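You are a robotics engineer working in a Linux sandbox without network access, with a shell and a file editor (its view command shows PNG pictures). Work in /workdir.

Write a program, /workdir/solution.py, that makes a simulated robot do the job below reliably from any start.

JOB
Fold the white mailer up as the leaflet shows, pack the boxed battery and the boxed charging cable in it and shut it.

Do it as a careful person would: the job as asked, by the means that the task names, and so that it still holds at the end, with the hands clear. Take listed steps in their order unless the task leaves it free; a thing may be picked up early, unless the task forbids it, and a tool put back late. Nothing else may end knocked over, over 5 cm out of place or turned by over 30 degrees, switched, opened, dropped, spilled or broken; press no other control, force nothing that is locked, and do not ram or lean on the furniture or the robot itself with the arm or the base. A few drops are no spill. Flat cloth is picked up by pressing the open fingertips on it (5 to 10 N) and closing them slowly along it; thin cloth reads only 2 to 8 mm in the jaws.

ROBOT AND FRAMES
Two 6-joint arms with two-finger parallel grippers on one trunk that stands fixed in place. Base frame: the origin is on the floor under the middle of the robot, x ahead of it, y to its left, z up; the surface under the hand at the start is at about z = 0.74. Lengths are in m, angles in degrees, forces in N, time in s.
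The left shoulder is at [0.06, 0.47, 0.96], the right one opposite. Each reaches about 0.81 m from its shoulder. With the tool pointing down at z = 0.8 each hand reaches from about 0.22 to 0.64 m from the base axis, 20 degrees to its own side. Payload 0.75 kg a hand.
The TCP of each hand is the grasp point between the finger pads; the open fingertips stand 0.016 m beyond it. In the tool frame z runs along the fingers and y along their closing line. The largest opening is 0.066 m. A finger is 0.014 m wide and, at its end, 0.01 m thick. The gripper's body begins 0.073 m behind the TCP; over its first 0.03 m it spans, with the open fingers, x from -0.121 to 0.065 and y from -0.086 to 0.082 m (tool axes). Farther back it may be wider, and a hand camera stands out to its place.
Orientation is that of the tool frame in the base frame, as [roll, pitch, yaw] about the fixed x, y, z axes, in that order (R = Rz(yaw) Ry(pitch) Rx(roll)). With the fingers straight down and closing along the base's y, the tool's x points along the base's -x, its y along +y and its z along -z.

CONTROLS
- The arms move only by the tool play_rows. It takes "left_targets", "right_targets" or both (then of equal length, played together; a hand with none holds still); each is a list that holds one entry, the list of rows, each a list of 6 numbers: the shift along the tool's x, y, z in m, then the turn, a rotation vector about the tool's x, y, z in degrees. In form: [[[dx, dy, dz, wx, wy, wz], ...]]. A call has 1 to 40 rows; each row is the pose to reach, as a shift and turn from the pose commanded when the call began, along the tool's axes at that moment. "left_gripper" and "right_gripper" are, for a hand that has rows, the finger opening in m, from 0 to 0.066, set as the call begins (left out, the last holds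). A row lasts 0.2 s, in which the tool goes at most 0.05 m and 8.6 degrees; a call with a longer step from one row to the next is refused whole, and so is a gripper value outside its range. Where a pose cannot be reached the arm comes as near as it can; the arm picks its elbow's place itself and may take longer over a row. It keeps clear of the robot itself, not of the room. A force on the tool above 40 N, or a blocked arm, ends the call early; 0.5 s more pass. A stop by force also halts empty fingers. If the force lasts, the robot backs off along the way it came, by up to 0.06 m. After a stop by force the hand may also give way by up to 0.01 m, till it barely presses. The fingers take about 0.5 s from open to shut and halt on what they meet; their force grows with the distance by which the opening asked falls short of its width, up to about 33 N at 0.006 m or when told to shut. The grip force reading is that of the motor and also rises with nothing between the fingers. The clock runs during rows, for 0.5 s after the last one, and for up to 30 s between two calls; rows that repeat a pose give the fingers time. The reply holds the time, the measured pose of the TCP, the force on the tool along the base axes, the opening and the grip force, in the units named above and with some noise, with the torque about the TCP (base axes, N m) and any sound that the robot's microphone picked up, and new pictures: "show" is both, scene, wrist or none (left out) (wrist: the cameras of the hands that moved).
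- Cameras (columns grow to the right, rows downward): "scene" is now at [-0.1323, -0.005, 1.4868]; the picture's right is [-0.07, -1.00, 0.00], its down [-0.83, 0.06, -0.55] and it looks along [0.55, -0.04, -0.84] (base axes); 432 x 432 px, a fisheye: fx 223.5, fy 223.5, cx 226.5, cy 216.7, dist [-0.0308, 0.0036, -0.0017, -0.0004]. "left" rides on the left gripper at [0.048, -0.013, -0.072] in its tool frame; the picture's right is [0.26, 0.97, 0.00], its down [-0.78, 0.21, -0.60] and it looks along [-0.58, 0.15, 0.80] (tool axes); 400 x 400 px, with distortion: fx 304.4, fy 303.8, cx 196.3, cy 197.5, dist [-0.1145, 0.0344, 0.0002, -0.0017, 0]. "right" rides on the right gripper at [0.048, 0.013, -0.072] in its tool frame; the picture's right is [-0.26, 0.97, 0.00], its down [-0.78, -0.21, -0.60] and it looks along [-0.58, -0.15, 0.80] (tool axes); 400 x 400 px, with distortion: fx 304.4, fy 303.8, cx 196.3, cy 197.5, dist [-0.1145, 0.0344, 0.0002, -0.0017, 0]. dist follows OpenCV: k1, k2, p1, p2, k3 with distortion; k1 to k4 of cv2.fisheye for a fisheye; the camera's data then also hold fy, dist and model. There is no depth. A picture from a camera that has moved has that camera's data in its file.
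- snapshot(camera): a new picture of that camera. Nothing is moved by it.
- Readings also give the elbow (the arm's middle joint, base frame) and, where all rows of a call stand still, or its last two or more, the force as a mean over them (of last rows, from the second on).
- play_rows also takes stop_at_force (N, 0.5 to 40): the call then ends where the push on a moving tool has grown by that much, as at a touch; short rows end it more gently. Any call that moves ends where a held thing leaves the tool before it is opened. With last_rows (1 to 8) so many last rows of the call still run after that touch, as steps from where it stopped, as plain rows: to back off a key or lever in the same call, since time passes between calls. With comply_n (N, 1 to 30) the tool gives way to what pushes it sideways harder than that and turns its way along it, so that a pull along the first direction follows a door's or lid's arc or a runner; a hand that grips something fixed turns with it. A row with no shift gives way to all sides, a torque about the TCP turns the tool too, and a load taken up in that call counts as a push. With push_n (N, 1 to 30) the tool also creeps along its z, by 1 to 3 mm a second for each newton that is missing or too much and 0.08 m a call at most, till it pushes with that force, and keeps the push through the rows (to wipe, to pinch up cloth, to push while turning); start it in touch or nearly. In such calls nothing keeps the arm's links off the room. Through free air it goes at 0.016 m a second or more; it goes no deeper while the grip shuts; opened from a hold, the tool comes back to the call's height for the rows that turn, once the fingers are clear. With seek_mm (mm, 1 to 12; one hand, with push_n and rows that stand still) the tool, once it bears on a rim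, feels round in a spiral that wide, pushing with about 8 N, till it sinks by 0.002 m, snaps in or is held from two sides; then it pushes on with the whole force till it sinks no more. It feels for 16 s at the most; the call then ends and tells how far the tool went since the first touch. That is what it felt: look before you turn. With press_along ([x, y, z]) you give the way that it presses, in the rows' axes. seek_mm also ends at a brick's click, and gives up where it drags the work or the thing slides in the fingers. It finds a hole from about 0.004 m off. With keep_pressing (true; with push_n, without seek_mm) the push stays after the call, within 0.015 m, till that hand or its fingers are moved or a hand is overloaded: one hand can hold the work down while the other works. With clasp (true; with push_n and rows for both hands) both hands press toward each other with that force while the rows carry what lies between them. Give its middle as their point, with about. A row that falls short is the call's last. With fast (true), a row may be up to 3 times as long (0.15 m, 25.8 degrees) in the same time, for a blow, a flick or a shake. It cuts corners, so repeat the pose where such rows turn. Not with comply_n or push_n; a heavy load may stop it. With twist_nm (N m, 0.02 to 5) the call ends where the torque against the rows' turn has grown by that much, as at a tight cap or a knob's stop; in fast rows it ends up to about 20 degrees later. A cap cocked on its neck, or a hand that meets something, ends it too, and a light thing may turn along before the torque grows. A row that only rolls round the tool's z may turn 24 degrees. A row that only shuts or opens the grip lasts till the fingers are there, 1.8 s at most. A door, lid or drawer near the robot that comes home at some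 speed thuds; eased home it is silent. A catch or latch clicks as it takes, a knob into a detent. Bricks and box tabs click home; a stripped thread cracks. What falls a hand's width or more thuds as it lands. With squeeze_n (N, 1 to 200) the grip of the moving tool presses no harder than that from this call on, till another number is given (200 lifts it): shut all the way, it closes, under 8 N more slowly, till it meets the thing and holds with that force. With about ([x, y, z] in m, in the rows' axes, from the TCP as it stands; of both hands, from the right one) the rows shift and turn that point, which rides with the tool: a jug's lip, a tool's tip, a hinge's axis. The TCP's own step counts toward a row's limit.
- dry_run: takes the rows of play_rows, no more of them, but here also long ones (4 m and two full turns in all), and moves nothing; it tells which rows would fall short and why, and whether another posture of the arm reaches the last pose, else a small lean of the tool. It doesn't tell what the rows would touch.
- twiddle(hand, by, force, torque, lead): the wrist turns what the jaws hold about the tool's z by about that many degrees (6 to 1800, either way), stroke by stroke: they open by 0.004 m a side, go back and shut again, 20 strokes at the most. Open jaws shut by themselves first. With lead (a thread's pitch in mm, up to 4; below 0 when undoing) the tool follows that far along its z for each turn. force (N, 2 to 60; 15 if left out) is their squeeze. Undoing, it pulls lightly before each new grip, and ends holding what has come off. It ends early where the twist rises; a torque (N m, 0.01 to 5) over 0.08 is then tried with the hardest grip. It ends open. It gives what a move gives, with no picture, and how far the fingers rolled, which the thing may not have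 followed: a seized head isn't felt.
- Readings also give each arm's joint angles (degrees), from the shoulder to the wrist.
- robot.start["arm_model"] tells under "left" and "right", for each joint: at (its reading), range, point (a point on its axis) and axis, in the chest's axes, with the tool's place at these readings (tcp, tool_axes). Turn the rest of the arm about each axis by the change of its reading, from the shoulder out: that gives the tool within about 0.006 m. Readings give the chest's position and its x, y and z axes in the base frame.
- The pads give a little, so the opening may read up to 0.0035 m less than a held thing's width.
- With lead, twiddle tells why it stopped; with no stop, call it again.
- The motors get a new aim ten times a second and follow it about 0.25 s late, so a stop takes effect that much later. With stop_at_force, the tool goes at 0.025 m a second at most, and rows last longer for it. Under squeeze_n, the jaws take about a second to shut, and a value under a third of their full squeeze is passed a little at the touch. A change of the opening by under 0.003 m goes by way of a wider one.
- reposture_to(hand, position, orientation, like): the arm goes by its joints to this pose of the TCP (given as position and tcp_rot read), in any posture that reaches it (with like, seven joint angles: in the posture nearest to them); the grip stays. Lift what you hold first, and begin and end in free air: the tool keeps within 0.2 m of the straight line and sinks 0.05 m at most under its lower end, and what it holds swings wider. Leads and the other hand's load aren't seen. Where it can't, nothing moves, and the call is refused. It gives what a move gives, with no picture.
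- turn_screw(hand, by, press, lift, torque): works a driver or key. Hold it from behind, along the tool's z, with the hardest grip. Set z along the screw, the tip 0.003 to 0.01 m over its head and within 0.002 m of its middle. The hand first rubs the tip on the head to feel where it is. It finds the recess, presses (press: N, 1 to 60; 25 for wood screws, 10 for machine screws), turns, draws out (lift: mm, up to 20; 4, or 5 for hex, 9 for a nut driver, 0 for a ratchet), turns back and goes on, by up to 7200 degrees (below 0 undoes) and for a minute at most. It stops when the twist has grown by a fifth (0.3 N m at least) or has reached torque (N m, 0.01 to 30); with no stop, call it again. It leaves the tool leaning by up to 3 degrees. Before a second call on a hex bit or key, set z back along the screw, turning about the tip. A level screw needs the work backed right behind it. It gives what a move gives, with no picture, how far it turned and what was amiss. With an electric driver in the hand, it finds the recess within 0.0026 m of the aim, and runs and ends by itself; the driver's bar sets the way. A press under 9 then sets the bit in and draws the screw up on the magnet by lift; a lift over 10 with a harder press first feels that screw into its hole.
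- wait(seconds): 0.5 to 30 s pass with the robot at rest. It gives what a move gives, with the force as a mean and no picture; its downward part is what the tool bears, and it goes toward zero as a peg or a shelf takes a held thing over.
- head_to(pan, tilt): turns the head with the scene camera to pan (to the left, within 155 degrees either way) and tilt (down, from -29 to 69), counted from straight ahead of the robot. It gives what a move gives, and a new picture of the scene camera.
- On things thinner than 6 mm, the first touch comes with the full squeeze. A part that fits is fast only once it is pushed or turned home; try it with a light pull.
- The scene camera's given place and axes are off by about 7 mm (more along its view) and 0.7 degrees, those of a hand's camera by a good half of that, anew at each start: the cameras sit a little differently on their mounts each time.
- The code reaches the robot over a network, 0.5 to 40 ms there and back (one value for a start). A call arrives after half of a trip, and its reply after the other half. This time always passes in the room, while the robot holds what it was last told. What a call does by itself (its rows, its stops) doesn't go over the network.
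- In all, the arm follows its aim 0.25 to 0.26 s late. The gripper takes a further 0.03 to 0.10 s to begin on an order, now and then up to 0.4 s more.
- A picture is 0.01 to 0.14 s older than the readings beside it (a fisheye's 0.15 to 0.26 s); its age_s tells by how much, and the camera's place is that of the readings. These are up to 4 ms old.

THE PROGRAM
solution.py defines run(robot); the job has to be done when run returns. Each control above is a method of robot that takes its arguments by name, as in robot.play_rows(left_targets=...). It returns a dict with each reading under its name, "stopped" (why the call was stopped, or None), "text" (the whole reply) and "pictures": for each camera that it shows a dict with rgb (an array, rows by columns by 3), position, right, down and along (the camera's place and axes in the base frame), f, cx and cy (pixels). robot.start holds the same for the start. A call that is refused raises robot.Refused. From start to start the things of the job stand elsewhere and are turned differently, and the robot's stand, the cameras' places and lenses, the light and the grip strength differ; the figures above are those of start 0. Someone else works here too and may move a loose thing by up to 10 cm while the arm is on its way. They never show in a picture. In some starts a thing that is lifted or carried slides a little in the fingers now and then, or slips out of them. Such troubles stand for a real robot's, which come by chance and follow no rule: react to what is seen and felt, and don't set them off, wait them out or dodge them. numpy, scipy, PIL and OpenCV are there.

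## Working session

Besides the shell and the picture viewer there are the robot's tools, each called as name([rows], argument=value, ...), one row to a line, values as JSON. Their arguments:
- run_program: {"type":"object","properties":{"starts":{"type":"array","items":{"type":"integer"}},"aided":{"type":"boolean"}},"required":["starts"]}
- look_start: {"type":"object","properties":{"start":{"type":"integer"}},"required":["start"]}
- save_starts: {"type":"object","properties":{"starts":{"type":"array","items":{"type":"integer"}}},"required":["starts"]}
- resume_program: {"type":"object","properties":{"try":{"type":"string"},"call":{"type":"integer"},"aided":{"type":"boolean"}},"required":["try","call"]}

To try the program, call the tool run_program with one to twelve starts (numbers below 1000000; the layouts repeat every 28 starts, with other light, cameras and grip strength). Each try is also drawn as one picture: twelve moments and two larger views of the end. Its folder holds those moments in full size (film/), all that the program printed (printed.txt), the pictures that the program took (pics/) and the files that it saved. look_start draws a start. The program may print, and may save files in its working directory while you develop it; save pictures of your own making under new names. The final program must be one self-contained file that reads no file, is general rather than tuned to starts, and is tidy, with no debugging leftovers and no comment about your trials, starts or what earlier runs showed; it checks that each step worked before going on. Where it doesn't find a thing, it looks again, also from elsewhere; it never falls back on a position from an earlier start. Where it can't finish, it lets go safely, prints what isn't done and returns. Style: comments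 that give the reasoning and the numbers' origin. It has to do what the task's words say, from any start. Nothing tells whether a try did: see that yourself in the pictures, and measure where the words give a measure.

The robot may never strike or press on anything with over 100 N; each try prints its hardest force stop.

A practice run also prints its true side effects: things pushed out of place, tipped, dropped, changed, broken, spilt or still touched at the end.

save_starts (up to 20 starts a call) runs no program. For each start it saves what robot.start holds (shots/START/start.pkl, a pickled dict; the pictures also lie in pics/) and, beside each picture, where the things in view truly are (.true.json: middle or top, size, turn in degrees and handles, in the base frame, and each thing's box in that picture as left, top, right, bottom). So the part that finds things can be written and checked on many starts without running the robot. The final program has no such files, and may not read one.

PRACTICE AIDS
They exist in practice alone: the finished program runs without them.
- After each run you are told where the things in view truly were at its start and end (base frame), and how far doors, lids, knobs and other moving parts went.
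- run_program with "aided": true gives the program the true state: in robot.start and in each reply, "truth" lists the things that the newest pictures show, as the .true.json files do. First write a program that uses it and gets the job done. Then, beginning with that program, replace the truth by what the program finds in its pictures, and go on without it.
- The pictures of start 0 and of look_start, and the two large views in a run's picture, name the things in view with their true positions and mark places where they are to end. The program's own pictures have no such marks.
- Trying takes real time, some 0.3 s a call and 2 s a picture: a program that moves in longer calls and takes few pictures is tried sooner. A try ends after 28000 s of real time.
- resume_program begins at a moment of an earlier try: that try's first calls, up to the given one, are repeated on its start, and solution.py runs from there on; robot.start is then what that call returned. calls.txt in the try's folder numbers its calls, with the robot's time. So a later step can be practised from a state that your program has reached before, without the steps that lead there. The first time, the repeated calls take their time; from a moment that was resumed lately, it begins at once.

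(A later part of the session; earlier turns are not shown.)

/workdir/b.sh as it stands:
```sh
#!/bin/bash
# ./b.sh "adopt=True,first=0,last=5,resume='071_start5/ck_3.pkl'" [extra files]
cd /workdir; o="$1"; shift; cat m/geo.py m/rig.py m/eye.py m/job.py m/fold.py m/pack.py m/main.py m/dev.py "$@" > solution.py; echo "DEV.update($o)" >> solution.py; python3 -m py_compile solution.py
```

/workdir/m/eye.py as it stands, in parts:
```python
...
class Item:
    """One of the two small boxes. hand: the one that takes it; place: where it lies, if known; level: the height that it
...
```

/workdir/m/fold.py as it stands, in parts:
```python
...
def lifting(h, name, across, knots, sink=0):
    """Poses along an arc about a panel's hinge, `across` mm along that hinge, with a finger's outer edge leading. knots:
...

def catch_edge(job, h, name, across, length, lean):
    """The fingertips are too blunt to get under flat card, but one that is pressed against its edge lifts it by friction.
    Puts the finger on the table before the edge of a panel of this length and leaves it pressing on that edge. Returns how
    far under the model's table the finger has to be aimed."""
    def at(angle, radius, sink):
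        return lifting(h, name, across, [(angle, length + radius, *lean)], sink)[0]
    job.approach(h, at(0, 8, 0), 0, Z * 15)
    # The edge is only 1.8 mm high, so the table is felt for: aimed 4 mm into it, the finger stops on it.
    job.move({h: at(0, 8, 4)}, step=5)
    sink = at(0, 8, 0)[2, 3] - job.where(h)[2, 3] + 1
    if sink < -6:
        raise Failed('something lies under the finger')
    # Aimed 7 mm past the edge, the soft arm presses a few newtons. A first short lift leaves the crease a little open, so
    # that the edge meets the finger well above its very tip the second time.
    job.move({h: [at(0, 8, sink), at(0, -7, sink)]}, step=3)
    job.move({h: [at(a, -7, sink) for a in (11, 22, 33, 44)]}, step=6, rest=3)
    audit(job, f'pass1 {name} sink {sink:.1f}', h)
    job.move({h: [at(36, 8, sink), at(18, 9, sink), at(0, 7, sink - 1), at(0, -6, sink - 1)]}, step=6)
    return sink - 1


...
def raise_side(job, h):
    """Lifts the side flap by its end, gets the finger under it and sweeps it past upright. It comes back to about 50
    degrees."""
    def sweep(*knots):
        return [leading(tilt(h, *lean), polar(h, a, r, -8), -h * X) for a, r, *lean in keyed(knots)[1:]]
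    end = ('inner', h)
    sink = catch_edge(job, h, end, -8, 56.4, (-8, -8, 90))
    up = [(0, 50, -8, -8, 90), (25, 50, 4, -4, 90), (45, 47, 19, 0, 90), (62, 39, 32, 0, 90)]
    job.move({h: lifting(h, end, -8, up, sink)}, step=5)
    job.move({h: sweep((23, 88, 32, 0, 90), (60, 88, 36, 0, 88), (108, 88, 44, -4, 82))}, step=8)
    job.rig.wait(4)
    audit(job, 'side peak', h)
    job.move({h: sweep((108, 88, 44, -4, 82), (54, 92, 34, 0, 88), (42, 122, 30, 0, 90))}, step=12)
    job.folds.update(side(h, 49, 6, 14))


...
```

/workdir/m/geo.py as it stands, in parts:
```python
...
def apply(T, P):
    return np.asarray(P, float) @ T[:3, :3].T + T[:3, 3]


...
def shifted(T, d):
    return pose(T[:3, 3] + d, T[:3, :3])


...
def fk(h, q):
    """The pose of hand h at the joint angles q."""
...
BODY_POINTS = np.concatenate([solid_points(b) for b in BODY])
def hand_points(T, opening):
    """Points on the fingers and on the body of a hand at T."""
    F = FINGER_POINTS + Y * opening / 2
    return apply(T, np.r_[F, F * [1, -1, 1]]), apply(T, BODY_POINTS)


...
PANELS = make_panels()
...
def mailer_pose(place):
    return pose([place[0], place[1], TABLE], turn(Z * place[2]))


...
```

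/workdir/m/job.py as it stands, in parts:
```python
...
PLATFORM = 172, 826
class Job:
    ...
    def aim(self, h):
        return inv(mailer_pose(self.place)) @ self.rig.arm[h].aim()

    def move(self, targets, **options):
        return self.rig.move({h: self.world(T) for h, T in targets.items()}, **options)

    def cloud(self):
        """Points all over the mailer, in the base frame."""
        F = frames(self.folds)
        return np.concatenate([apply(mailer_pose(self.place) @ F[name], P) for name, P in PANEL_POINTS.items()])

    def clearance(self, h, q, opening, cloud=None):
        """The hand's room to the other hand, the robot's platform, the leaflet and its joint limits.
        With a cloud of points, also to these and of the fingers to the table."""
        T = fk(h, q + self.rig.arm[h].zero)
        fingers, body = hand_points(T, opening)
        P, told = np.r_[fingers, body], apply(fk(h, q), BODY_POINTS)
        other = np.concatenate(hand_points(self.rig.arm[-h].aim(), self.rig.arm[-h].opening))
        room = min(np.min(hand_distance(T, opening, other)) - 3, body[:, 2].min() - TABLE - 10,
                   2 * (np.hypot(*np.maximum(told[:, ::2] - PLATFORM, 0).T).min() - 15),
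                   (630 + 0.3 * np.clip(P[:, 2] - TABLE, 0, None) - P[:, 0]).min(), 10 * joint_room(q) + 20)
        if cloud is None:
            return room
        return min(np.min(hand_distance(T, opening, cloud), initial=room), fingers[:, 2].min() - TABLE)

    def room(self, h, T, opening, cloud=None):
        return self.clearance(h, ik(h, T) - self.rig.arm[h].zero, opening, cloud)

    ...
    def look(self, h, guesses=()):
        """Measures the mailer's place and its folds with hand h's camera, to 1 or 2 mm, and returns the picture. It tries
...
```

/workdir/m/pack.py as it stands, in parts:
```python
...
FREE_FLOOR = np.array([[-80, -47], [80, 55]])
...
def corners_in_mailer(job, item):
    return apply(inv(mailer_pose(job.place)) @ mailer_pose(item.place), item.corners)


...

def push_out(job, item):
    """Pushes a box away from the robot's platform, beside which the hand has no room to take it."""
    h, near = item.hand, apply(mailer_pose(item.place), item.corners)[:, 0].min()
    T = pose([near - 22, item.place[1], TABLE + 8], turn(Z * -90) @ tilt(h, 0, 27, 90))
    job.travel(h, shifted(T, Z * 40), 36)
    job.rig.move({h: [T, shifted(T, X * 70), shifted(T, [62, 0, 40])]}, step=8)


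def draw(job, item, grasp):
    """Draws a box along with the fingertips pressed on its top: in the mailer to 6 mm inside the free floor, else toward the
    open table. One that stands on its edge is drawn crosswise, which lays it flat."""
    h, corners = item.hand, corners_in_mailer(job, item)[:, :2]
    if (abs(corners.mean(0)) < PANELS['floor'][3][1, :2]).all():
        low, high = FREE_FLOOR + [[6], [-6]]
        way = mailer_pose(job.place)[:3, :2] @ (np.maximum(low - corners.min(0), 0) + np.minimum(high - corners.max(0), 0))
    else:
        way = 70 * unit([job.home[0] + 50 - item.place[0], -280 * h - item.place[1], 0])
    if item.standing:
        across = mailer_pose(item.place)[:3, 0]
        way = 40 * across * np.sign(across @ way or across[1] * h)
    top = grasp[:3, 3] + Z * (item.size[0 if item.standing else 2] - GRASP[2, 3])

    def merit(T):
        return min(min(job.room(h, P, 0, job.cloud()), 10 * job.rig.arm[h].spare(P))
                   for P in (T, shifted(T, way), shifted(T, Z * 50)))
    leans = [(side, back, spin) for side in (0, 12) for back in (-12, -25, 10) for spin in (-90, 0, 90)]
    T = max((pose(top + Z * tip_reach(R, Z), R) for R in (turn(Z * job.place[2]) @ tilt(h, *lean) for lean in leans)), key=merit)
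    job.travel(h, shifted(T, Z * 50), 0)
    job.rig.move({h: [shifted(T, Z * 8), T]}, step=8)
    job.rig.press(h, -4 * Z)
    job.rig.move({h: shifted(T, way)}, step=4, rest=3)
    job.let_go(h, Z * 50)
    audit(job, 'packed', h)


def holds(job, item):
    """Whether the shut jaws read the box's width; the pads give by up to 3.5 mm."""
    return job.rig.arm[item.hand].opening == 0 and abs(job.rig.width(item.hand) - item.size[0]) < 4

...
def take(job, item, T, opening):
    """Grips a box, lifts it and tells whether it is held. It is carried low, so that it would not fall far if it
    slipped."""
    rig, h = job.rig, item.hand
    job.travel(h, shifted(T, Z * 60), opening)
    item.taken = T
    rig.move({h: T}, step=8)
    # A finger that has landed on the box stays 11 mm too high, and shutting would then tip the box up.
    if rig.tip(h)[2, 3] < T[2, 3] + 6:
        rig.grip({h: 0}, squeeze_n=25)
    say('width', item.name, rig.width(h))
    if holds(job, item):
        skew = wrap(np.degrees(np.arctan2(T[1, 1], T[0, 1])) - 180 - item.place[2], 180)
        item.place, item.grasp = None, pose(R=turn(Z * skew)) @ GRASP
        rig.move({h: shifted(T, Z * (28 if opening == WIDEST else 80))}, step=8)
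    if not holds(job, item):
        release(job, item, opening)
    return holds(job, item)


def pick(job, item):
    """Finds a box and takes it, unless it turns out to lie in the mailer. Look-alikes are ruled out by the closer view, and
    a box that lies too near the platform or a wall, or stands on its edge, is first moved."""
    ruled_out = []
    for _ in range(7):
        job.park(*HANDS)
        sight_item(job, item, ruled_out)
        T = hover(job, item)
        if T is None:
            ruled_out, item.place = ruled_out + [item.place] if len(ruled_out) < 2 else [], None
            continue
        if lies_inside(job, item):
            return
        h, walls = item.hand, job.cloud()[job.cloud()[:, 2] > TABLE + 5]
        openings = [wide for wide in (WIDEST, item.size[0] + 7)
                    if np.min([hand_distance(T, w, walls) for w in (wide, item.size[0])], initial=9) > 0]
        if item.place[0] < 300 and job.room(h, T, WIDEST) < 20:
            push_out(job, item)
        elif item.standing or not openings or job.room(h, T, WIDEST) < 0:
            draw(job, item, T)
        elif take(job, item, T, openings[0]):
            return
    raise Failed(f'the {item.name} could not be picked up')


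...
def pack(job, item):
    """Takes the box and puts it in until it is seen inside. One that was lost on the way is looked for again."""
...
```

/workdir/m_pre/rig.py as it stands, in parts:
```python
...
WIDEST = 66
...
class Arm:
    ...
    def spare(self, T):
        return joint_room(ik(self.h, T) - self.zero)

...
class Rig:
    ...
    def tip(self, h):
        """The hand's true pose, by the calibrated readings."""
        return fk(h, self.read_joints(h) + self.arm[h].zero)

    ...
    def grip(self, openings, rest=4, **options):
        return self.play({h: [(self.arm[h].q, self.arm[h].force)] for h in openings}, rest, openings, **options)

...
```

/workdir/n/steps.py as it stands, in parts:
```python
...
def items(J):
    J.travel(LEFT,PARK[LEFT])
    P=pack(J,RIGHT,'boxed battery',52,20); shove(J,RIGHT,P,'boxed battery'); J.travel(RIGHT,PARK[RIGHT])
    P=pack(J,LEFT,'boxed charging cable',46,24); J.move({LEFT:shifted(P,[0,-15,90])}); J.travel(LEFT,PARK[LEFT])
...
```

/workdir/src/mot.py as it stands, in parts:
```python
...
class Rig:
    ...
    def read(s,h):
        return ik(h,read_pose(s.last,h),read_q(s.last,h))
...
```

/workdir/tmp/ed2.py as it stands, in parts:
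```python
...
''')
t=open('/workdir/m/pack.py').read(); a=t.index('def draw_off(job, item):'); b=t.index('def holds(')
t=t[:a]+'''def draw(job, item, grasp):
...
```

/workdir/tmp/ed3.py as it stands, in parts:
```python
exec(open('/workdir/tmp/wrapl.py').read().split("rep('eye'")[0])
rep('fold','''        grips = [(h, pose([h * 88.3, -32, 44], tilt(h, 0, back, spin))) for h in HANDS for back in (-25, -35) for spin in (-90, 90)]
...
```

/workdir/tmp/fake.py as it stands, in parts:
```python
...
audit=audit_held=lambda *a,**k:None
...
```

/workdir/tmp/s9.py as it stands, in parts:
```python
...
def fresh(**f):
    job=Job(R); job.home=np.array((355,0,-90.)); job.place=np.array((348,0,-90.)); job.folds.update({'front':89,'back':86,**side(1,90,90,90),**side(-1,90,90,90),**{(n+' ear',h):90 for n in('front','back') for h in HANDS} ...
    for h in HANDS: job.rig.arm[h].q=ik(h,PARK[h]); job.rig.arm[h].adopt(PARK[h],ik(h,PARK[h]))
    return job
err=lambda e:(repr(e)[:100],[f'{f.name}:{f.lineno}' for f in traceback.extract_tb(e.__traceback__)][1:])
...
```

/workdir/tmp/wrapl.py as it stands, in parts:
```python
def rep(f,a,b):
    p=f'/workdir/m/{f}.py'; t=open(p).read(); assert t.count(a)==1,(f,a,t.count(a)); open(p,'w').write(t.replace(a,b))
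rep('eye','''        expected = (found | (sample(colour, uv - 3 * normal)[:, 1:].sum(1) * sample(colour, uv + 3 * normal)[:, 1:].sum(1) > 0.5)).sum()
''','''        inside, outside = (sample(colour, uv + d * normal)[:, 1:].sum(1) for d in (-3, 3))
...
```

```bash
cd /workdir; export OMP_NUM_THREADS=1; cp -r m m_080; cat > tmp/ed81.py <<'E'
exec(open('/workdir/tmp/wrapl.py').read().split("rep('eye'")[0])
rep('job',"""        P, told = np.r_[fingers, body], apply(fk(h, q), BODY_POINTS)
""","""        P, told = np.r_[fingers, body], np.concatenate(hand_points(fk(h, q), opening))
""")
rep('fold','''def catch_edge(job, h, name, across, length, lean):''','''def catch_edge(job, h, name, across, length, lean, slant=0):''')
rep('fold','''    far under the model's table the finger has to be aimed."""
    def at(angle, radius, sink):
        return lifting(h, name, across, [(angle, length + radius, *lean)], sink)[0]
''','''    far under the model's table the finger has to be aimed. slant: mm along the edge for each mm that it slides toward it."""
    def at(angle, radius, sink):
        return lifting(h, name, across + slant * max(radius + 2, 0), [(angle, length + radius, *lean)], sink)[0]
''')
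rep('fold','''    job.move({h: [at(0, 8, sink), at(0, -7, sink)]}, step=3)''','''    job.move({h: [at(0, radius, sink) for radius in (8, -2, -7)]}, step=3)''')
rep('fold','''    job.move({h: [at(36, 8, sink), at(18, 9, sink), at(0, 7, sink - 1), at(0, -6, sink - 1)]}, step=6)''',
'''    job.move({h: [at(36, 8, sink), at(18, 9, sink)] + [at(0, radius, sink - 1) for radius in (7, -2, -6)]}, step=6)''')
rep('fold','''    sink = catch_edge(job, h, end, -8, 56.4, (-8, -8, 90))
''','''    # Sliding straight in, the table's friction would bend the soft arm downward and wedge the finger. By the joints'
    # stiffness that effect vanishes at 35 degrees to the straight way.
    sink = catch_edge(job, h, end, -8, 56.4, (-8, -8, 90), slant=0.7)
''')
s=open('/workdir/m/pack.py').read()
a=s.index('def push_out'); b=s.index('def draw(')
open('/workdir/m/pack.py','w').write(s[:a]+s[b:])
rep('pack','''    h, corners = item.hand, corners_in_mailer(job, item)[:, :2]
    if (abs(corners.mean(0)) < PANELS['floor'][3][1, :2]).all():
        low, high = FREE_FLOOR + [[6], [-6]]
        way = mailer_pose(job.place)[:3, :2] @ (np.maximum(low - corners.min(0), 0) + np.minimum(high - corners.max(0), 0))
''','''    h, corners = item.hand, corners_in_mailer(job, item)[:, :2]
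    inside = (abs(corners.mean(0)) < PANELS['floor'][3][1, :2]).all()
    if inside:
        # The light mailer comes along for about half of the way, so the way is doubled and the mailer measured afterward.
        low, high = FREE_FLOOR + [[6], [-6]]
        way = mailer_pose(job.place)[:3, :2] @ (np.maximum(low - corners.min(0), 0) + np.minimum(high - corners.max(0), 0)) * 2
''')
rep('pack','''        return min(min(job.room(h, P, 0, job.cloud()), 10 * job.rig.arm[h].spare(P))
''','''        return min(min(job.room(h, P, 0, job.cloud()), job.room(h, P, 0) - 20)
''')
rep('pack','''for back in (-12, -25, 10) for spin''','''for back in (-12, -25, 10, 22) for spin''')
rep('pack','''    audit(job, 'packed', h)


def holds''','''    audit(job, 'packed', h)
    if inside:
        job.look(h)


def holds''')
rep('pack','''    rig.move({h: T}, step=8)
    # A finger that has landed on the box stays 11 mm too high, and shutting would then tip the box up.
    if rig.tip(h)[2, 3] < T[2, 3] + 6:
        rig.grip({h: 0}, squeeze_n=25)
''','''    # The box may have been moved meanwhile. A finger that lands on it stays 11 mm too high, and shutting would then tip the
    # box up. Going down by 4 mm at a time shows that while the finger still presses lightly.
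    for z in (8, 4, 0):
        rig.move({h: shifted(T, Z * z)}, step=8)
        if rig.tip(h)[2, 3] > T[2, 3] + z + 3.5:
            break
    else:
        rig.grip({h: 0}, squeeze_n=25)
''')
rep('pack','''        if item.place[0] < 300 and job.room(h, T, WIDEST) < 20:
            push_out(job, item)
        elif item.standing or not openings or job.room(h, T, WIDEST) < 0:
''','''        if item.standing or not openings or job.room(h, T, WIDEST) < (20 if item.place[0] < 300 else 0):
''')
E
python3 tmp/ed81.py; ./b.sh ""; cat tmp/fake.py | head -70; cat tmp/s9.py | head -60
```

```text
# offline: run the steps against a robot that does exactly what is asked (finds planning errors). args: start x y yaw home_x
import sys,time,pickle,glob
exec(open('/workdir/solution.py').read())
np.set_printoptions(precision=1,suppress=True,linewidth=200)
say=lambda *a:print(*a)
audit=audit_held=lambda *a,**k:None
def fcall(self,name,**args):
    self.n=getattr(self,'n',0)+1
    return {**self.last,'stopped':None}
Rig.clicks=property(lambda s:2,lambda s,v:0); Rig.call=fcall; Rig.read_joints=lambda self,h:self.arm[h].q; Rig.view=lambda s,h:None; Rig.width=lambda s,h:1
holds=lambda j,i:j.rig.arm[i.hand].opening==0; clear_way=lambda j:0; Job.sight=lambda s:0; Job.scenes=lambda s:[0]
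def fmeasure(s,v,near):
    if near is job.place:
        if s.taken is None: return None
        s.place=np.r_[apply(mailer_pose(near),[47 if s.hand==1 else -25,2,0])[:2],near[2]]
    else: s.place=np.array(near,float)
    return 0
Item.measure=fmeasure; Item.slip=lambda *a:np.zeros(6)
def fit_mailer(view,place,folds,guesses,reaches): return place,dict(folds),Fit(0,np.zeros(3),1,0,0,0)
audit_look=lambda j,h,v,g,f:f
class R: start=pickle.load(open('/workdir/shots/5/start.pkl','rb'))
for place,home,its in eval(sys.argv[1]) if len(sys.argv)>1 else [((304,-8,-81),(345,0,-90),((323,-343,127),(296,302,161)))]:
    Item.find=lambda s,*a:(1,np.array(its[s.name=='cable'],float))
    job=Job(R); job.place=np.array(place,float); job.home=np.array(home,float); t=time.time()
    for h in HANDS: job.rig.arm[h].q=ik(h,PARK[h]); job.rig.arm[h].adopt(PARK[h],ik(h,PARK[h]))
    try:
        for title,step in STEPS[1:int(sys.argv[2]) if len(sys.argv)>2 else 99]: step(job)
        print(place,home,'ok',job.rig.n,round(time.time()-t,1),'s')
    except Exception as e: print(place,home,'FAIL',title,repr(e)[:200],[f'{f.name}:{f.lineno}' for f in traceback.extract_tb(e.__traceback__)][1:])
exec(open('/workdir/tmp/fake.py').read().split("for place,home,its")[0])
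def fresh(**f):
    job=Job(R); job.home=np.array((355,0,-90.)); job.place=np.array((348,0,-90.)); job.folds.update({'front':89,'back':86,**side(1,90,90,90),**side(-1,90,90,90),**{(n+' ear',h):90 for n in('front','back') for h in HANDS},**f})
    for h in HANDS: job.rig.arm[h].q=ik(h,PARK[h]); job.rig.arm[h].adopt(PARK[h],ik(h,PARK[h]))
    return job
err=lambda e:(repr(e)[:100],[f'{f.name}:{f.lineno}' for f in traceback.extract_tb(e.__traceback__)][1:])
_p=pinch
def pinch(job,h,T,*a):
    c=job.cloud(); print('  grip',h,ik(h,job.world(T)).round(),'room',round(job.room(h,job.world(T),30,c[c[:,2]>TABLE+65]))); return _p(job,h,T,*a)
for d in ((45,-50,0),(40,45,-8),(-20,60,10),(-30,-50,-15),(90,0,20)):
    job=fresh(tuck=55,lid=8); job.folds.update({('wing',1):94,('wing',-1):94}); job.place=job.place+d
    try: bring_home(job); print(d,'ok')
    except Exception as e: print(d,'FAIL',*err(e))
pinch=_p
for x in (335,370):
    job=fresh(tuck=35,lid=58); job.place[0]=x; job.folds.update({('wing',1):94,('wing',-1):94})
    try: back_up(job); open_lid(job); bend_tuck(job); print('reopen ok')
    except Exception as e: print('reopen FAIL',*err(e))
_t=Job.travel
def tr(s,h,T,o=None,**k):
    c=s.cloud(); print('  room',round(s.room(h,shifted(T,-Z*50),0,c)),'R',(inv(mailer_pose(s.place))@T)[:3,2].round(2),end=' '); return _t(s,h,T,o,**k)
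Job.travel=tr
for k,x,y,yaw,st in ((0,58,-8,0,0),(1,-62,-8,0,0),(0,42,20,90,0),(1,-40,-25,90,0),(1,-120,-7,0,0),(0,120,0,20,0),(1,-250,30,50,1),(1,-60,0,0,1),(0,60,0,0,1)):
    job=fresh(); it=job.items[k]; it.standing=st; it.place=np.r_[apply(mailer_pose(job.place),[x,y,0])[:2],yaw-90]
    try: draw(job,it,grasp_at(job,it.hand,it.place)); print(k,x,y,yaw,st,'ok',job.aim(it.hand)[:3,3].round())
    except Exception as e: print(k,x,y,yaw,st,'FAIL',*err(e))
```

```bash
cd /workdir; export OMP_NUM_THREADS=1; cat > tmp/s10.py <<'E'
exec(open('/workdir/tmp/s9.py').read().split("_p=pinch")[0])
import itertools
W={}
def check_hands(rig,paths,grip):
    for h,p in paths.items():
        for q,f in p:
            P=np.concatenate(hand_points(fk(h,q),(grip or {}).get(h,rig.arm[h].opening)))
            W['d']=min(W['d'],np.hypot(*np.maximum(P[:,::2]-PLATFORM,0).T).min())
say=lambda *a:None
_d=draw
def draw(job,item,T):
    W['n']+=1; a=job.rig.n; _d(job,item,T); W['p']=W['p']+np.r_[job.rig.arm[item.hand].aim()[:2,3]-T[:2,3],0]*0.9; W['R']=job.aim(item.hand)[:3,2].round(1)
Item.find=lambda s,*a:(1,W['p'].copy())
bad=0
for x,y,yaw in itertools.product((225,236,250,270),(-240,-460,330),(0,35,90,140)):
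    job=fresh(); it=job.items[int(y>0)]; W.update(d=99,n=0,p=np.array([x,y,yaw],float),R=None)
    try: pick(job,it); r='ok'
    except Exception as e: r=err(e)
    print(x,y,yaw,r,'draws',W['n'],'plat',round(W['d']),W['R'],end=' | ' if yaw!=140 else '\n')
E
time python3 tmp/s10.py; python3 tmp/fake.py; python3 tmp/s9.py | tail -9
```

```text
225 -240 0 ok draws 1 plat 30 [-0.  -0.2 -1. ] | 225 -240 35 ok draws 1 plat 17 [-0.  -0.2 -1. ] | 225 -240 90 ok draws 1 plat 37 [-0.  -0.2 -1. ] | 225 -240 140 ok draws 1 plat 20 [-0.  -0.2 -1. ]
225 -460 0 ok draws 2 plat 34 [-0.2 -0.2 -1. ] | 225 -460 35 ok draws 2 plat 17 [-0.2 -0.2 -1. ] | 225 -460 90 ok draws 1 plat 34 [-0.2 -0.2 -1. ] | 225 -460 140 ok draws 1 plat 20 [-0.2 -0.2 -1. ]
225 330 0 ok draws 1 plat 30 [-0.  -0.2 -1. ] | 225 330 35 ok draws 1 plat 17 [-0.  -0.2 -1. ] | 225 330 90 ok draws 1 plat 37 [-0.  -0.2 -1. ] | 225 330 140 ok draws 1 plat 20 [-0.  -0.2 -1. ]
236 -240 0 ok draws 1 plat 19 [-0.2 -0.4 -0.9] | 236 -240 35 ok draws 1 plat 28 [-0.2 -0.4 -0.9] | 236 -240 90 ok draws 1 plat 44 [-0.2 -0.4 -0.9] | 236 -240 140 ok draws 1 plat 31 [-0.2 -0.4 -0.9]
236 -460 0 ok draws 2 plat 19 [ 0.  -0.4 -0.9] | 236 -460 35 ok draws 1 plat 28 [-0.  -0.4 -0.9] | 236 -460 90 ok draws 1 plat 51 [-0.  -0.4 -0.9] | 236 -460 140 ok draws 1 plat 31 [-0.  -0.4 -0.9]
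236 330 0 ok draws 1 plat 19 [-0.  -0.4 -0.9] | 236 330 35 ok draws 1 plat 28 [-0.  -0.4 -0.9] | 236 330 90 ok draws 1 plat 52 [-0.  -0.4 -0.9] | 236 330 140 ok draws 1 plat 31 [-0.  -0.4 -0.9]
250 -240 0 ok draws 1 plat 33 [ 0.  -0.2 -1. ] | 250 -240 35 ok draws 1 plat 35 [ 0.  -0.2 -1. ] | 250 -240 90 ok draws 0 plat 31 None | 250 -240 140 ok draws 1 plat 31 [ 0.  -0.2 -1. ]
250 -460 0 ok draws 1 plat 33 [ 0.  -0.4 -0.9] | 250 -460 35 ok draws 1 plat 41 [ 0.  -0.4 -0.9] | 250 -460 90 ok draws 0 plat 31 None | 250 -460 140 ok draws 1 plat 44 [ 0.  -0.4 -0.9]
250 330 0 ok draws 1 plat 33 [ 0.2 -0.4 -0.9] | 250 330 35 ok draws 1 plat 41 [ 0.2 -0.4 -0.9] | 250 330 90 ok draws 0 plat 31 None | 250 330 140 ok draws 1 plat 44 [ 0.2 -0.4 -0.9]
270 -240 0 ok draws 1 plat 48 [ 0.  -0.2 -1. ] | 270 -240 35 ok draws 0 plat 25 None | 270 -240 90 ok draws 0 plat 51 None | 270 -240 140 ok draws 0 plat 29 None
270 -460 0 ok draws 1 plat 51 [-0.2 -0.4 -0.9] | 270 -460 35 ok draws 0 plat 25 None | 270 -460 90 ok draws 0 plat 51 None | 270 -460 140 ok draws 0 plat 29 None
270 330 0 ok draws 1 plat 50 [-0.  -0.2 -1. ] | 270 330 35 ok draws 0 plat 25 None | 270 330 90 ok draws 0 plat 51 None | 270 330 140 ok draws 0 plat 29 None
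sight battery 1 [ 323. -343.  127.]
width battery 1
sight cable 1 [296. 302. 161.]
width cable 1
HANDS 288 17
(304, -8, -81) (345, 0, -90) ok 300 31.2 s
  room 5 R [ 0.   0.2 -1. ]   room 22 R [ 0.  0. -1.] 0 58 -8 0 0 ok [130. -40. 185.]
  room 3 R [ 0.   0.2 -1. ]   room 22 R [ 0.  0. -1.] 1 -62 -8 0 0 ok [-130.  -40.  185.]
  room 13 R [ 0.   0.4 -0.9]   room 22 R [ 0.  0. -1.] 0 42 20 90 0 ok [130. -40. 185.]
  room 0 R [ 0.   0.2 -1. ]   room 22 R [ 0.  0. -1.] 1 -40 -25 90 0 ok [-130.  -40.  185.]
  room 17 R [ 0.2  0.2 -1. ] 1 -120 -7 0 0 ok [-185.   19.   72.]
  room 11 R [-0.2  0.2 -1. ] 0 120 0 20 0 ok [186.  23.  70.]
  room 46 R [ 0.2 -0.4 -0.9] 1 -250 30 50 1 ok [-224.   61.  101.]
  room 13 R [ 0.   0.2 -1. ]   room 22 R [ 0.  0. -1.] 1 -60 0 0 1 ok [-130.  -40.  185.]
  room 13 R [ 0.   0.2 -1. ]   room 22 R [ 0.  0. -1.] 0 60 0 0 1 ok [130. -40. 185.]
real	1m25.401s
user	1m14.279s
sys	0m0.220s
```

```bash
cd /workdir; python3 - <<'E'
s=open('tmp/inj.py').read(); a=s.index('PLANS='); b=s.index('F={}')
open('tmp/inj.py','w').write(s[:a]+"PLANS=[('drop:cable:0.7',),(),('drop:battery:0.8',),(),(),('drop:cable:0.8',),(),('drop:battery:0.72',),(),(),('drop:battery:0.9',),()]\n"+s[b:])
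E
rm -rf tmp/locks/*; ./b.sh "" tmp/inj.py
```

```text
(no output)
```

run_program(starts=[115,119,125,121,143,147,153,141,156,145,159,150], aided=true)

```text
start 115: the program ran to its end; ended at 1420 s after 662 calls; force stops 0; side effects: none; picture: runs/081_start115/film.png
truly, at the start (base frame, m): white mailer middle [0.351, -0.007, 0.741], turned -56.0 degrees; boxed battery middle [0.363, -0.34, 0.748], turned 131.0 degrees; white mailer inside top [0.354, -0.004, 0.742], turned -56.0 degrees; boxed charging cable middle [0.379, 0.253, 0.749], turned 56.0 degrees; white mailer left back ear middle [0.356, 0.131, 0.741], turned to 0.0 degrees (shut 90.0, open 0.0); white mailer left lid wing middle [0.431, 0.172, 0.741], turned to 0.0 degrees (shut 90.0, open 0.0); white mailer back wall middle [0.42, 0.039, 0.741], turned to -0.0 degrees (shut 90.0, open 0.0); white mailer lid middle [0.487, 0.084, 0.741], turned to -0.0 degrees (shut 90.0, open 0.0); white mailer left outer wall middle [0.284, 0.093, 0.741], turned to -0.0 degrees (shut 90.0, open 0.0); white mailer right front ear middle [0.346, -0.144, 0.741], turned to -0.0 degrees (shut 90.0, open 0.0); white mailer right wall top middle [0.435, -0.132, 0.741], turned to 0.0 degrees (shut 90.0, open 0.0); white mailer right inner wall middle [0.452, -0.158, 0.741], turned to 0.0 degrees (shut 90.0, open 0.0); white mailer left inner wall middle [0.25, 0.145, 0.741], turned to 0.0 degrees (shut 90.0, open 0.0); white mailer right outer wall middle [0.417, -0.106, 0.741], turned to -0.0 degrees (shut 90.0, open 0.0); white mailer tuck flap middle [0.552, 0.128, 0.741], turned to -0.0 degrees (shut 90.0, open 0.0); white mailer front wall middle [0.283, -0.052, 0.741], turned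 to 0.0 degrees (shut 90.0, open 0.0)
truly, at the end (base frame, m): white mailer middle [0.408, -0.001, 0.741], turned -99.0 degrees; boxed battery middle [0.403, -0.057, 0.75], turned -97.0 degrees; white mailer inside top [0.412, -0.002, 0.742], turned -99.0 degrees; boxed charging cable middle [0.406, 0.035, 0.751], turned 81.0 degrees; replacement screen middle [0.305, -0.533, 0.754], turned -90.0 degrees; folded blue t-shirt middle [0.405, 0.546, 0.769], turned -89.0 degrees; folded blue t-shirt middle [0.411, 0.538, 0.749], turned -91.0 degrees; pressure plate middle [0.465, -0.533, 0.757], turned -90.0 degrees; purple phone middle [0.305, -0.625, 0.757], turned -90.0 degrees; phone board middle [0.385, -0.625, 0.746], turned -90.0 degrees; white mailer right lid wing middle [0.451, -0.113, 0.853], turned to 0.1 degrees (shut 90.0, open 0.0); foam pad middle [0.465, -0.625, 0.755], turned -90.0 degrees; white mailer right wall top middle [0.395, -0.089, 0.799], turned to 88.6 degrees (shut 90.0, open 0.0); white mailer left lid wing middle [0.484, 0.092, 0.853], turned to 1.1 degrees (shut 90.0, open 0.0); white mailer left wall top middle [0.422, 0.087, 0.799], turned to 89.4 degrees (shut 90.0, open 0.0); bed pad middle [0.305, -0.717, 0.755], turned -90.0 degrees
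truly, parts that move: white mailer left back ear turns from 90 (shut) to 0 (open) degrees: 0 at the start, -72.4 to 146.4 on the way, 89.4 at the end; white mailer left lid wing turns from 90 (shut) to 0 (open) degrees: 0 at the start, 0 to 4.4 on the way, 1.1 at the end; white mailer back wall turns from 90 (shut) to 0 (open) degrees: -0 at the start, -0.1 to 103.1 on the way, 86.5 at the end; white mailer lid turns from 90 (shut) to 0 (open) degrees: -0 at the start, -0 to 3.4 on the way, 0.5 at the end; white mailer left outer wall turns from 90 (shut) to 0 (open) degrees: -0 at the start, -0.1 to 90.6 on the way, 89.5 at the end; white mailer right front ear turns from 90 (shut) to 0 (open) degrees: -0 at the start, -25.7 to 148.9 on the way, 89.5 at the end; white mailer right wall top turns from 90 (shut) to 0 (open) degrees: 0 at the start, -1.2 to 103.3 on the way, 88.6 at the end; white mailer right inner wall turns from 90 (shut) to 0 (open) degrees: 0 at the start, 0 to 108.9 on the way, 91.2 at the end
Trying to pack the cable: the cable could not be picked up.
Trying to pack the cable: the cable stays in the way.
Trying to pack the cable: the cable stays in the way.

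start 119: the program ran to its end; ended at 1166 s after 600 calls; force stops 0; side effects: none; picture: runs/081_start119/film.png
truly, at the start (base frame, m): white mailer middle [0.349, -0.093, 0.741], turned -108.0 degrees; boxed battery middle [0.298, -0.35, 0.748], turned 45.0 degrees; white mailer inside top [0.353, -0.094, 0.742], turned -108.0 degrees; boxed charging cable middle [0.504, 0.246, 0.749], turned 80.0 degrees; white mailer left front ear middle [0.308, 0.039, 0.741], turned to -0.0 degrees (shut 90.0, open 0.0); white mailer left wall top middle [0.397, 0.051, 0.741], turned to 0.0 degrees (shut 90.0, open 0.0); white mailer left inner wall middle [0.407, 0.08, 0.741], turned to 0.0 degrees (shut 90.0, open 0.0); white mailer left outer wall middle [0.387, 0.021, 0.741], turned to -0.0 degrees (shut 90.0, open 0.0); white mailer right outer wall middle [0.312, -0.206, 0.741], turned to -0.0 degrees (shut 90.0, open 0.0); white mailer right wall top middle [0.302, -0.236, 0.741], turned to 0.0 degrees (shut 90.0, open 0.0); white mailer right back ear middle [0.391, -0.224, 0.741], turned to 0.0 degrees (shut 90.0, open 0.0); white mailer right inner wall middle [0.292, -0.265, 0.741], turned to 0.0 degrees (shut 90.0, open 0.0); white mailer left back ear middle [0.461, -0.012, 0.741], turned to 0.0 degrees (shut 90.0, open 0.0); white mailer front wall middle [0.271, -0.067, 0.741], turned to 0.0 degrees (shut 90.0, open 0.0); white mailer right front ear middle [0.238, -0.173, 0.741], turned to -0.0 degrees (shut 90.0, open 0.0); white mailer right lid wing middle [0.474, -0.243, 0.741], turned to 0.0 degrees (shut 90.0, open 0.0)
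truly, at the end (base frame, m): replacement screen middle [0.305, -0.533, 0.754], turned -90.0 degrees; folded blue t-shirt middle [0.405, 0.546, 0.769], turned -89.0 degrees; folded blue t-shirt middle [0.411, 0.538, 0.749], turned -91.0 degrees; pressure plate middle [0.465, -0.533, 0.757], turned -90.0 degrees; purple phone middle [0.305, -0.625, 0.757], turned -90.0 degrees; phone board middle [0.385, -0.625, 0.746], turned -90.0 degrees; foam pad middle [0.465, -0.625, 0.755], turned -90.0 degrees; bed pad middle [0.305, -0.717, 0.755], turned -90.0 degrees; white mailer left outer wall middle [0.321, 0.077, 0.77], turned to 89.5 degrees (shut 90.0, open 0.0); white mailer left back ear middle [0.352, 0.078, 0.77], turned to 89.4 degrees (shut 90.0, open 0.0); white mailer left lid wing middle [0.326, 0.067, 0.775], turned to 94.6 degrees (shut 90.0, open 0.0); end stop middle [0.43, -0.719, 0.76], turned -90.0 degrees; end stop middle [0.498, -0.719, 0.76], turned -90.0 degrees; white mailer lid middle [0.335, -0.013, 0.797], turned to 95.4 degrees (shut 90.0, open 0.0)
truly, parts that move: white mailer left front ear turns from 90 (shut) to 0 (open) degrees: -0 at the start, -22 to 148.8 on the way, 89.5 at the end; white mailer left wall top turns from 90 (shut) to 0 (open) degrees: 0 at the start, -0.1 to 101.9 on the way, 89.2 at the end; white mailer left inner wall turns from 90 (shut) to 0 (open) degrees: 0 at the start, 0 to 108.3 on the way, 90.1 at the end; white mailer left outer wall turns from 90 (shut) to 0 (open) degrees: -0 at the start, -0 to 90.5 on the way, 89.5 at the end; white mailer right outer wall turns from 90 (shut) to 0 (open) degrees: -0 at the start, -3.9 to 90.5 on the way, 89.5 at the end; white mailer right wall top turns from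 90 (shut) to 0 (open) degrees: 0 at the start, -0.6 to 102.6 on the way, 88.6 at the end; white mailer right back ear turns from 90 (shut) to 0 (open) degrees: 0 at the start, -18.6 to 147.8 on the way, 89.4 at the end; white mailer right inner wall turns from 90 (shut) to 0 (open) degrees: 0 at the start, 0 to 108.5 on the way, 90.7 at the end

start 125: the program ran to its end; ended at 1031 s after 488 calls; force stops 0; side effects: none; picture: runs/081_start125/film.png
truly, at the start (base frame, m): white mailer middle [0.335, 0.02, 0.741], turned -86.0 degrees; boxed battery middle [0.378, -0.295, 0.748], turned -40.0 degrees; white mailer inside top [0.339, 0.02, 0.742], turned -86.0 degrees; boxed charging cable middle [0.254, 0.341, 0.749], turned 105.0 degrees; white mailer right wall top middle [0.345, -0.131, 0.741], turned to 0.0 degrees (shut 90.0, open 0.0); white mailer right inner wall middle [0.347, -0.162, 0.741], turned to 0.0 degrees (shut 90.0, open 0.0); white mailer right outer wall middle [0.343, -0.1, 0.741], turned to -0.0 degrees (shut 90.0, open 0.0); white mailer right front ear middle [0.262, -0.097, 0.741], turned to -0.0 degrees (shut 90.0, open 0.0); white mailer right back ear middle [0.423, -0.087, 0.741], turned to 0.0 degrees (shut 90.0, open 0.0); white mailer front wall middle [0.253, 0.015, 0.741], turned to 0.0 degrees (shut 90.0, open 0.0); white mailer left outer wall middle [0.328, 0.14, 0.741], turned to -0.0 degrees (shut 90.0, open 0.0); white mailer left wall top middle [0.326, 0.171, 0.741], turned to 0.0 degrees (shut 90.0, open 0.0); white mailer left inner wall middle [0.324, 0.202, 0.741], turned to 0.0 degrees (shut 90.0, open 0.0); white mailer left front ear middle [0.248, 0.126, 0.741], turned to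 -0.0 degrees (shut 90.0, open 0.0); white mailer left back ear middle [0.409, 0.137, 0.741], turned to 0.0 degrees (shut 90.0, open 0.0); white mailer back wall middle [0.418, 0.025, 0.741], turned to -0.0 degrees (shut 90.0, open 0.0)
truly, at the end (base frame, m): replacement screen middle [0.305, -0.483, 0.754], turned -90.0 degrees; purple phone middle [0.305, -0.575, 0.757], turned -90.0 degrees; pressure plate middle [0.465, -0.483, 0.757], turned -90.0 degrees; phone board middle [0.385, -0.575, 0.746], turned -90.0 degrees; folded blue t-shirt middle [0.405, 0.596, 0.769], turned -89.0 degrees; folded blue t-shirt middle [0.411, 0.588, 0.749], turned -91.0 degrees; foam pad middle [0.465, -0.575, 0.755], turned -90.0 degrees; bed pad middle [0.305, -0.667, 0.755], turned -90.0 degrees; white mailer left wall top middle [0.33, 0.087, 0.799], turned to 90.0 degrees (shut 90.0, open 0.0); end stop middle [0.43, -0.669, 0.76], turned -90.0 degrees; white mailer left outer wall middle [0.33, 0.089, 0.77], turned to 89.5 degrees (shut 90.0, open 0.0); white mailer left lid wing middle [0.335, 0.08, 0.777], turned to 93.4 degrees (shut 90.0, open 0.0); white mailer left back ear middle [0.362, 0.089, 0.77], turned to 89.4 degrees (shut 90.0, open 0.0); end stop middle [0.498, -0.669, 0.76], turned -90.0 degrees
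truly, parts that move: white mailer right wall top turns from 90 (shut) to 0 (open) degrees: 0 at the start, -1.1 to 102.9 on the way, 89.7 at the end; white mailer right inner wall turns from 90 (shut) to 0 (open) degrees: 0 at the start, 0 to 108.8 on the way, 89.8 at the end; white mailer right outer wall turns from 90 (shut) to 0 (open) degrees: -0 at the start, -3.4 to 90.5 on the way, 89.5 at the end; white mailer right front ear turns from 90 (shut) to 0 (open) degrees: -0 at the start, -22.3 to 148.8 on the way, 89.5 at the end; white mailer right back ear turns from 90 (shut) to 0 (open) degrees: 0 at the start, -20.9 to 147.8 on the way, 89.4 at the end; white mailer front wall turns from 90 (shut) to 0 (open) degrees: 0 at the start, 0 to 147.3 on the way, 89.4 at the end; white mailer left outer wall turns from 90 (shut) to 0 (open) degrees: -0 at the start, -0.6 to 90.5 on the way, 89.5 at the end; white mailer left wall top turns from 90 (shut) to 0 (open) degrees: 0 at the start, -0.3 to 103.2 on the way, 90 at the end

start 121: the program ran to its end; ended at 1030 s after 501 calls; force stops 0; side effects: none; picture: runs/081_start121/film.png
truly, at the start (base frame, m): white mailer middle [0.35, 0.007, 0.741], turned -124.0 degrees; boxed battery middle [0.399, -0.312, 0.748], turned 23.0 degrees; white mailer inside top [0.353, 0.005, 0.742], turned -124.0 degrees; boxed charging cable middle [0.253, 0.338, 0.749], turned -25.0 degrees; white mailer left inner wall middle [0.451, 0.158, 0.741], turned to 0.0 degrees (shut 90.0, open 0.0); white mailer left front ear middle [0.345, 0.145, 0.741], turned to -0.0 degrees (shut 90.0, open 0.0); white mailer left wall top middle [0.434, 0.133, 0.741], turned to 0.0 degrees (shut 90.0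, open 0.0); white mailer left outer wall middle [0.416, 0.107, 0.741], turned to -0.0 degrees (shut 90.0, open 0.0); white mailer right back ear middle [0.354, -0.131, 0.741], turned to 0.0 degrees (shut 90.0, open 0.0); white mailer right outer wall middle [0.283, -0.092, 0.741], turned to -0.0 degrees (shut 90.0, open 0.0); white mailer right wall top middle [0.265, -0.118, 0.741], turned to 0.0 degrees (shut 90.0, open 0.0); white mailer left back ear middle [0.479, 0.055, 0.741], turned to 0.0 degrees (shut 90.0, open 0.0); white mailer right inner wall middle [0.248, -0.144, 0.741], turned to 0.0 degrees (shut 90.0, open 0.0); white mailer right lid wing middle [0.429, -0.171, 0.741], turned to 0.0 degrees (shut 90.0, open 0.0); white mailer front wall middle [0.281, 0.053, 0.741], turned to 0.0 degrees (shut 90.0, open 0.0); white mailer back wall middle [0.418, -0.039, 0.741], turned to -0.0 degrees (shut 90.0, open 0.0)
truly, at the end (base frame, m): replacement screen middle [0.305, -0.483, 0.754], turned -90.0 degrees; purple phone middle [0.305, -0.575, 0.757], turned -90.0 degrees; pressure plate middle [0.465, -0.483, 0.757], turned -90.0 degrees; folded blue t-shirt middle [0.405, 0.596, 0.769], turned -89.0 degrees; phone board middle [0.385, -0.575, 0.746], turned -90.0 degrees; folded blue t-shirt middle [0.411, 0.588, 0.749], turned -91.0 degrees; foam pad middle [0.465, -0.575, 0.755], turned -90.0 degrees; bed pad middle [0.305, -0.667, 0.755], turned -90.0 degrees; white mailer left wall top middle [0.346, 0.091, 0.799], turned to 88.8 degrees (shut 90.0, open 0.0); end stop middle [0.43, -0.669, 0.76], turned -90.0 degrees; white mailer left outer wall middle [0.347, 0.094, 0.77], turned to 89.5 degrees (shut 90.0, open 0.0); white mailer left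 lid wing middle [0.349, 0.083, 0.777], turned to 96.0 degrees (shut 90.0, open 0.0); white mailer left back ear middle [0.378, 0.09, 0.77], turned to 89.4 degrees (shut 90.0, open 0.0); end stop middle [0.498, -0.669, 0.76], turned -90.0 degrees
truly, parts that move: white mailer left inner wall turns from 90 (shut) to 0 (open) degrees: 0 at the start, 0 to 108.5 on the way, 90.5 at the end; white mailer left front ear turns from 90 (shut) to 0 (open) degrees: -0 at the start, -25.2 to 151.7 on the way, 89.5 at the end; white mailer left wall top turns from 90 (shut) to 0 (open) degrees: 0 at the start, -0.2 to 103.2 on the way, 88.8 at the end; white mailer left outer wall turns from 90 (shut) to 0 (open) degrees: -0 at the start, -0 to 90.6 on the way, 89.5 at the end; white mailer right back ear turns from 90 (shut) to 0 (open) degrees: 0 at the start, -21.3 to 148.8 on the way, 89.4 at the end; white mailer right outer wall turns from 90 (shut) to 0 (open) degrees: -0 at the start, -3.2 to 90.5 on the way, 89.5 at the end; white mailer right wall top turns from 90 (shut) to 0 (open) degrees: 0 at the start, -0.9 to 103.3 on the way, 89.1 at the end; white mailer left back ear turns from 90 (shut) to 0 (open) degrees: 0 at the start, -71.9 to 147.9 on the way, 89.4 at the end

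start 143: the program ran to its end; ended at 1021 s after 507 calls; force stops 0; side effects: none; picture: runs/081_start143/film.png
truly, at the start (base frame, m): white mailer middle [0.351, -0.007, 0.741], turned -56.0 degrees; boxed battery middle [0.363, -0.34, 0.748], turned 131.0 degrees; white mailer inside top [0.354, -0.004, 0.742], turned -56.0 degrees; boxed charging cable middle [0.379, 0.253, 0.749], turned 56.0 degrees; white mailer right front ear middle [0.346, -0.144, 0.741], turned to -0.0 degrees (shut 90.0, open 0.0); white mailer front wall middle [0.283, -0.052, 0.741], turned to 0.0 degrees (shut 90.0, open 0.0); white mailer right outer wall middle [0.417, -0.106, 0.741], turned to -0.0 degrees (shut 90.0, open 0.0); white mailer right wall top middle [0.435, -0.132, 0.741], turned to 0.0 degrees (shut 90.0, open 0.0); white mailer right inner wall middle [0.452, -0.158, 0.741], turned to 0.0 degrees (shut 90.0, open 0.0); white mailer left back ear middle [0.356, 0.131, 0.741], turned to 0.0 degrees (shut 90.0, open 0.0); white mailer left wall top middle [0.267, 0.119, 0.741], turned to 0.0 degrees (shut 90.0, open 0.0); white mailer left outer wall middle [0.284, 0.093, 0.741], turned to -0.0 degrees (shut 90.0, open 0.0); white mailer left inner wall middle [0.25, 0.145, 0.741], turned to 0.0 degrees (shut 90.0, open 0.0); white mailer right back ear middle [0.48, -0.055, 0.741], turned to 0.0 degrees (shut 90.0, open 0.0); white mailer left lid wing middle [0.431, 0.172, 0.741], turned to 0.0 degrees (shut 90.0, open 0.0); white mailer back wall middle [0.42, 0.039, 0.741], turned to -0.0 degrees (shut 90.0, open 0.0)
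truly, at the end (base frame, m): replacement screen middle [0.305, -0.533, 0.754], turned -90.0 degrees; folded blue t-shirt middle [0.405, 0.546, 0.769], turned -89.0 degrees; folded blue t-shirt middle [0.411, 0.538, 0.749], turned -91.0 degrees; pressure plate middle [0.465, -0.533, 0.757], turned -90.0 degrees; purple phone middle [0.305, -0.625, 0.757], turned -90.0 degrees; phone board middle [0.385, -0.625, 0.746], turned -90.0 degrees; foam pad middle [0.465, -0.625, 0.755], turned -90.0 degrees; white mailer left wall top middle [0.331, 0.08, 0.799], turned to 90.6 degrees (shut 90.0, open 0.0); white mailer left outer wall middle [0.33, 0.083, 0.77], turned to 89.5 degrees (shut 90.0, open 0.0); white mailer left back ear middle [0.363, 0.083, 0.77], turned to 89.4 degrees (shut 90.0, open 0.0); white mailer left lid wing middle [0.335, 0.073, 0.777], turned to 93.5 degrees (shut 90.0, open 0.0); bed pad middle [0.305, -0.717, 0.755], turned -90.0 degrees; end stop middle [0.43, -0.719, 0.76], turned -90.0 degrees; end stop middle [0.498, -0.719, 0.76], turned -90.0 degrees; white mailer lid middle [0.343, -0.008, 0.798], turned to 94.5 degrees (shut 90.0, open 0.0)
truly, parts that move: white mailer right front ear turns from 90 (shut) to 0 (open) degrees: -0 at the start, -25.3 to 149.8 on the way, 89.5 at the end; white mailer front wall turns from 90 (shut) to 0 (open) degrees: 0 at the start, 0 to 148.4 on the way, 89.3 at the end; white mailer right outer wall turns from 90 (shut) to 0 (open) degrees: -0 at the start, -3.3 to 90.5 on the way, 89.5 at the end; white mailer right wall top turns from 90 (shut) to 0 (open) degrees: 0 at the start, -0.6 to 102.7 on the way, 89.7 at the end; white mailer right inner wall turns from 90 (shut) to 0 (open) degrees: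 0 at the start, 0 to 109.4 on the way, 89.6 at the end; white mailer left back ear turns from 90 (shut) to 0 (open) degrees: 0 at the start, -72.5 to 145.3 on the way, 89.4 at the end; white mailer left wall top turns from 90 (shut) to 0 (open) degrees: 0 at the start, -0.2 to 102.4 on the way, 90.6 at the end; white mailer left outer wall turns from 90 (shut) to 0 (open) degrees: -0 at the start, -0 to 90.5 on the way, 89.5 at the end

start 147: the program ran to its end; ended at 1042 s after 512 calls; force stops 0; side effects: none; picture: runs/081_start147/film.png
truly, at the start (base frame, m): white mailer middle [0.349, -0.092, 0.741], turned -108.0 degrees; boxed battery middle [0.298, -0.35, 0.748], turned 45.0 degrees; white mailer inside top [0.353, -0.094, 0.742], turned -108.0 degrees; boxed charging cable middle [0.504, 0.246, 0.749], turned 80.0 degrees; white mailer left front ear middle [0.308, 0.039, 0.741], turned to -0.0 degrees (shut 90.0, open 0.0); white mailer left wall top middle [0.397, 0.051, 0.741], turned to 0.0 degrees (shut 90.0, open 0.0); white mailer left inner wall middle [0.406, 0.081, 0.741], turned to 0.0 degrees (shut 90.0, open 0.0); white mailer left outer wall middle [0.387, 0.022, 0.741], turned to -0.0 degrees (shut 90.0, open 0.0); white mailer left back ear middle [0.461, -0.012, 0.741], turned to 0.0 degrees (shut 90.0, open 0.0); white mailer front wall middle [0.271, -0.067, 0.741], turned to 0.0 degrees (shut 90.0, open 0.0); white mailer right back ear middle [0.391, -0.224, 0.741], turned to 0.0 degrees (shut 90.0, open 0.0); white mailer back wall middle [0.428, -0.118, 0.741], turned to -0.0 degrees (shut 90.0, open 0.0); white mailer right lid wing middle [0.474, -0.243, 0.741], turned to 0.0 degrees (shut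 90.0, open 0.0); white mailer right wall top middle [0.302, -0.236, 0.741], turned to 0.0 degrees (shut 90.0, open 0.0); white mailer right inner wall middle [0.292, -0.265, 0.741], turned to 0.0 degrees (shut 90.0, open 0.0); white mailer right outer wall middle [0.312, -0.206, 0.741], turned to -0.0 degrees (shut 90.0, open 0.0)
truly, at the end (base frame, m): replacement screen middle [0.305, -0.533, 0.754], turned -90.0 degrees; folded blue t-shirt middle [0.405, 0.546, 0.769], turned -89.0 degrees; folded blue t-shirt middle [0.411, 0.538, 0.749], turned -91.0 degrees; pressure plate middle [0.465, -0.533, 0.757], turned -90.0 degrees; purple phone middle [0.305, -0.625, 0.757], turned -90.0 degrees; phone board middle [0.385, -0.625, 0.746], turned -90.0 degrees; foam pad middle [0.465, -0.625, 0.755], turned -90.0 degrees; white mailer left wall top middle [0.334, 0.072, 0.799], turned to 89.3 degrees (shut 90.0, open 0.0); bed pad middle [0.305, -0.717, 0.755], turned -90.0 degrees; white mailer left outer wall middle [0.334, 0.074, 0.77], turned to 89.5 degrees (shut 90.0, open 0.0); white mailer left lid wing middle [0.338, 0.065, 0.775], turned to 90.8 degrees (shut 90.0, open 0.0); white mailer left back ear middle [0.366, 0.072, 0.77], turned to 89.4 degrees (shut 90.0, open 0.0); end stop middle [0.43, -0.719, 0.76], turned -90.0 degrees; end stop middle [0.498, -0.719, 0.76], turned -90.0 degrees; white mailer lid middle [0.339, -0.017, 0.797], turned to 95.9 degrees (shut 90.0, open 0.0)
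truly, parts that move: white mailer left front ear turns from 90 (shut) to 0 (open) degrees: -0 at the start, -19.2 to 150.7 on the way, 89.5 at the end; white mailer left wall top turns from 90 (shut) to 0 (open) degrees: 0 at the start, 0 to 103.3 on the way, 89.3 at the end; white mailer left inner wall turns from 90 (shut) to 0 (open) degrees: 0 at the start, 0 to 109.1 on the way, 90 at the end; white mailer left outer wall turns from 90 (shut) to 0 (open) degrees: -0 at the start, -0 to 90.5 on the way, 89.5 at the end; white mailer left back ear turns from 90 (shut) to 0 (open) degrees: 0 at the start, -71.6 to 146.2 on the way, 89.4 at the end; white mailer front wall turns from 90 (shut) to 0 (open) degrees: 0 at the start, 0 to 146.3 on the way, 90 at the end; white mailer right back ear turns from 90 (shut) to 0 (open) degrees: 0 at the start, -21.3 to 145.1 on the way, 89.4 at the end; white mailer back wall turns from 90 (shut) to 0 (open) degrees: -0 at the start, -0.1 to 102.5 on the way, 86.3 at the end

start 153: the program ran to its end; ended at 1082 s after 529 calls; force stops 0; side effects: none; picture: runs/081_start153/film.png
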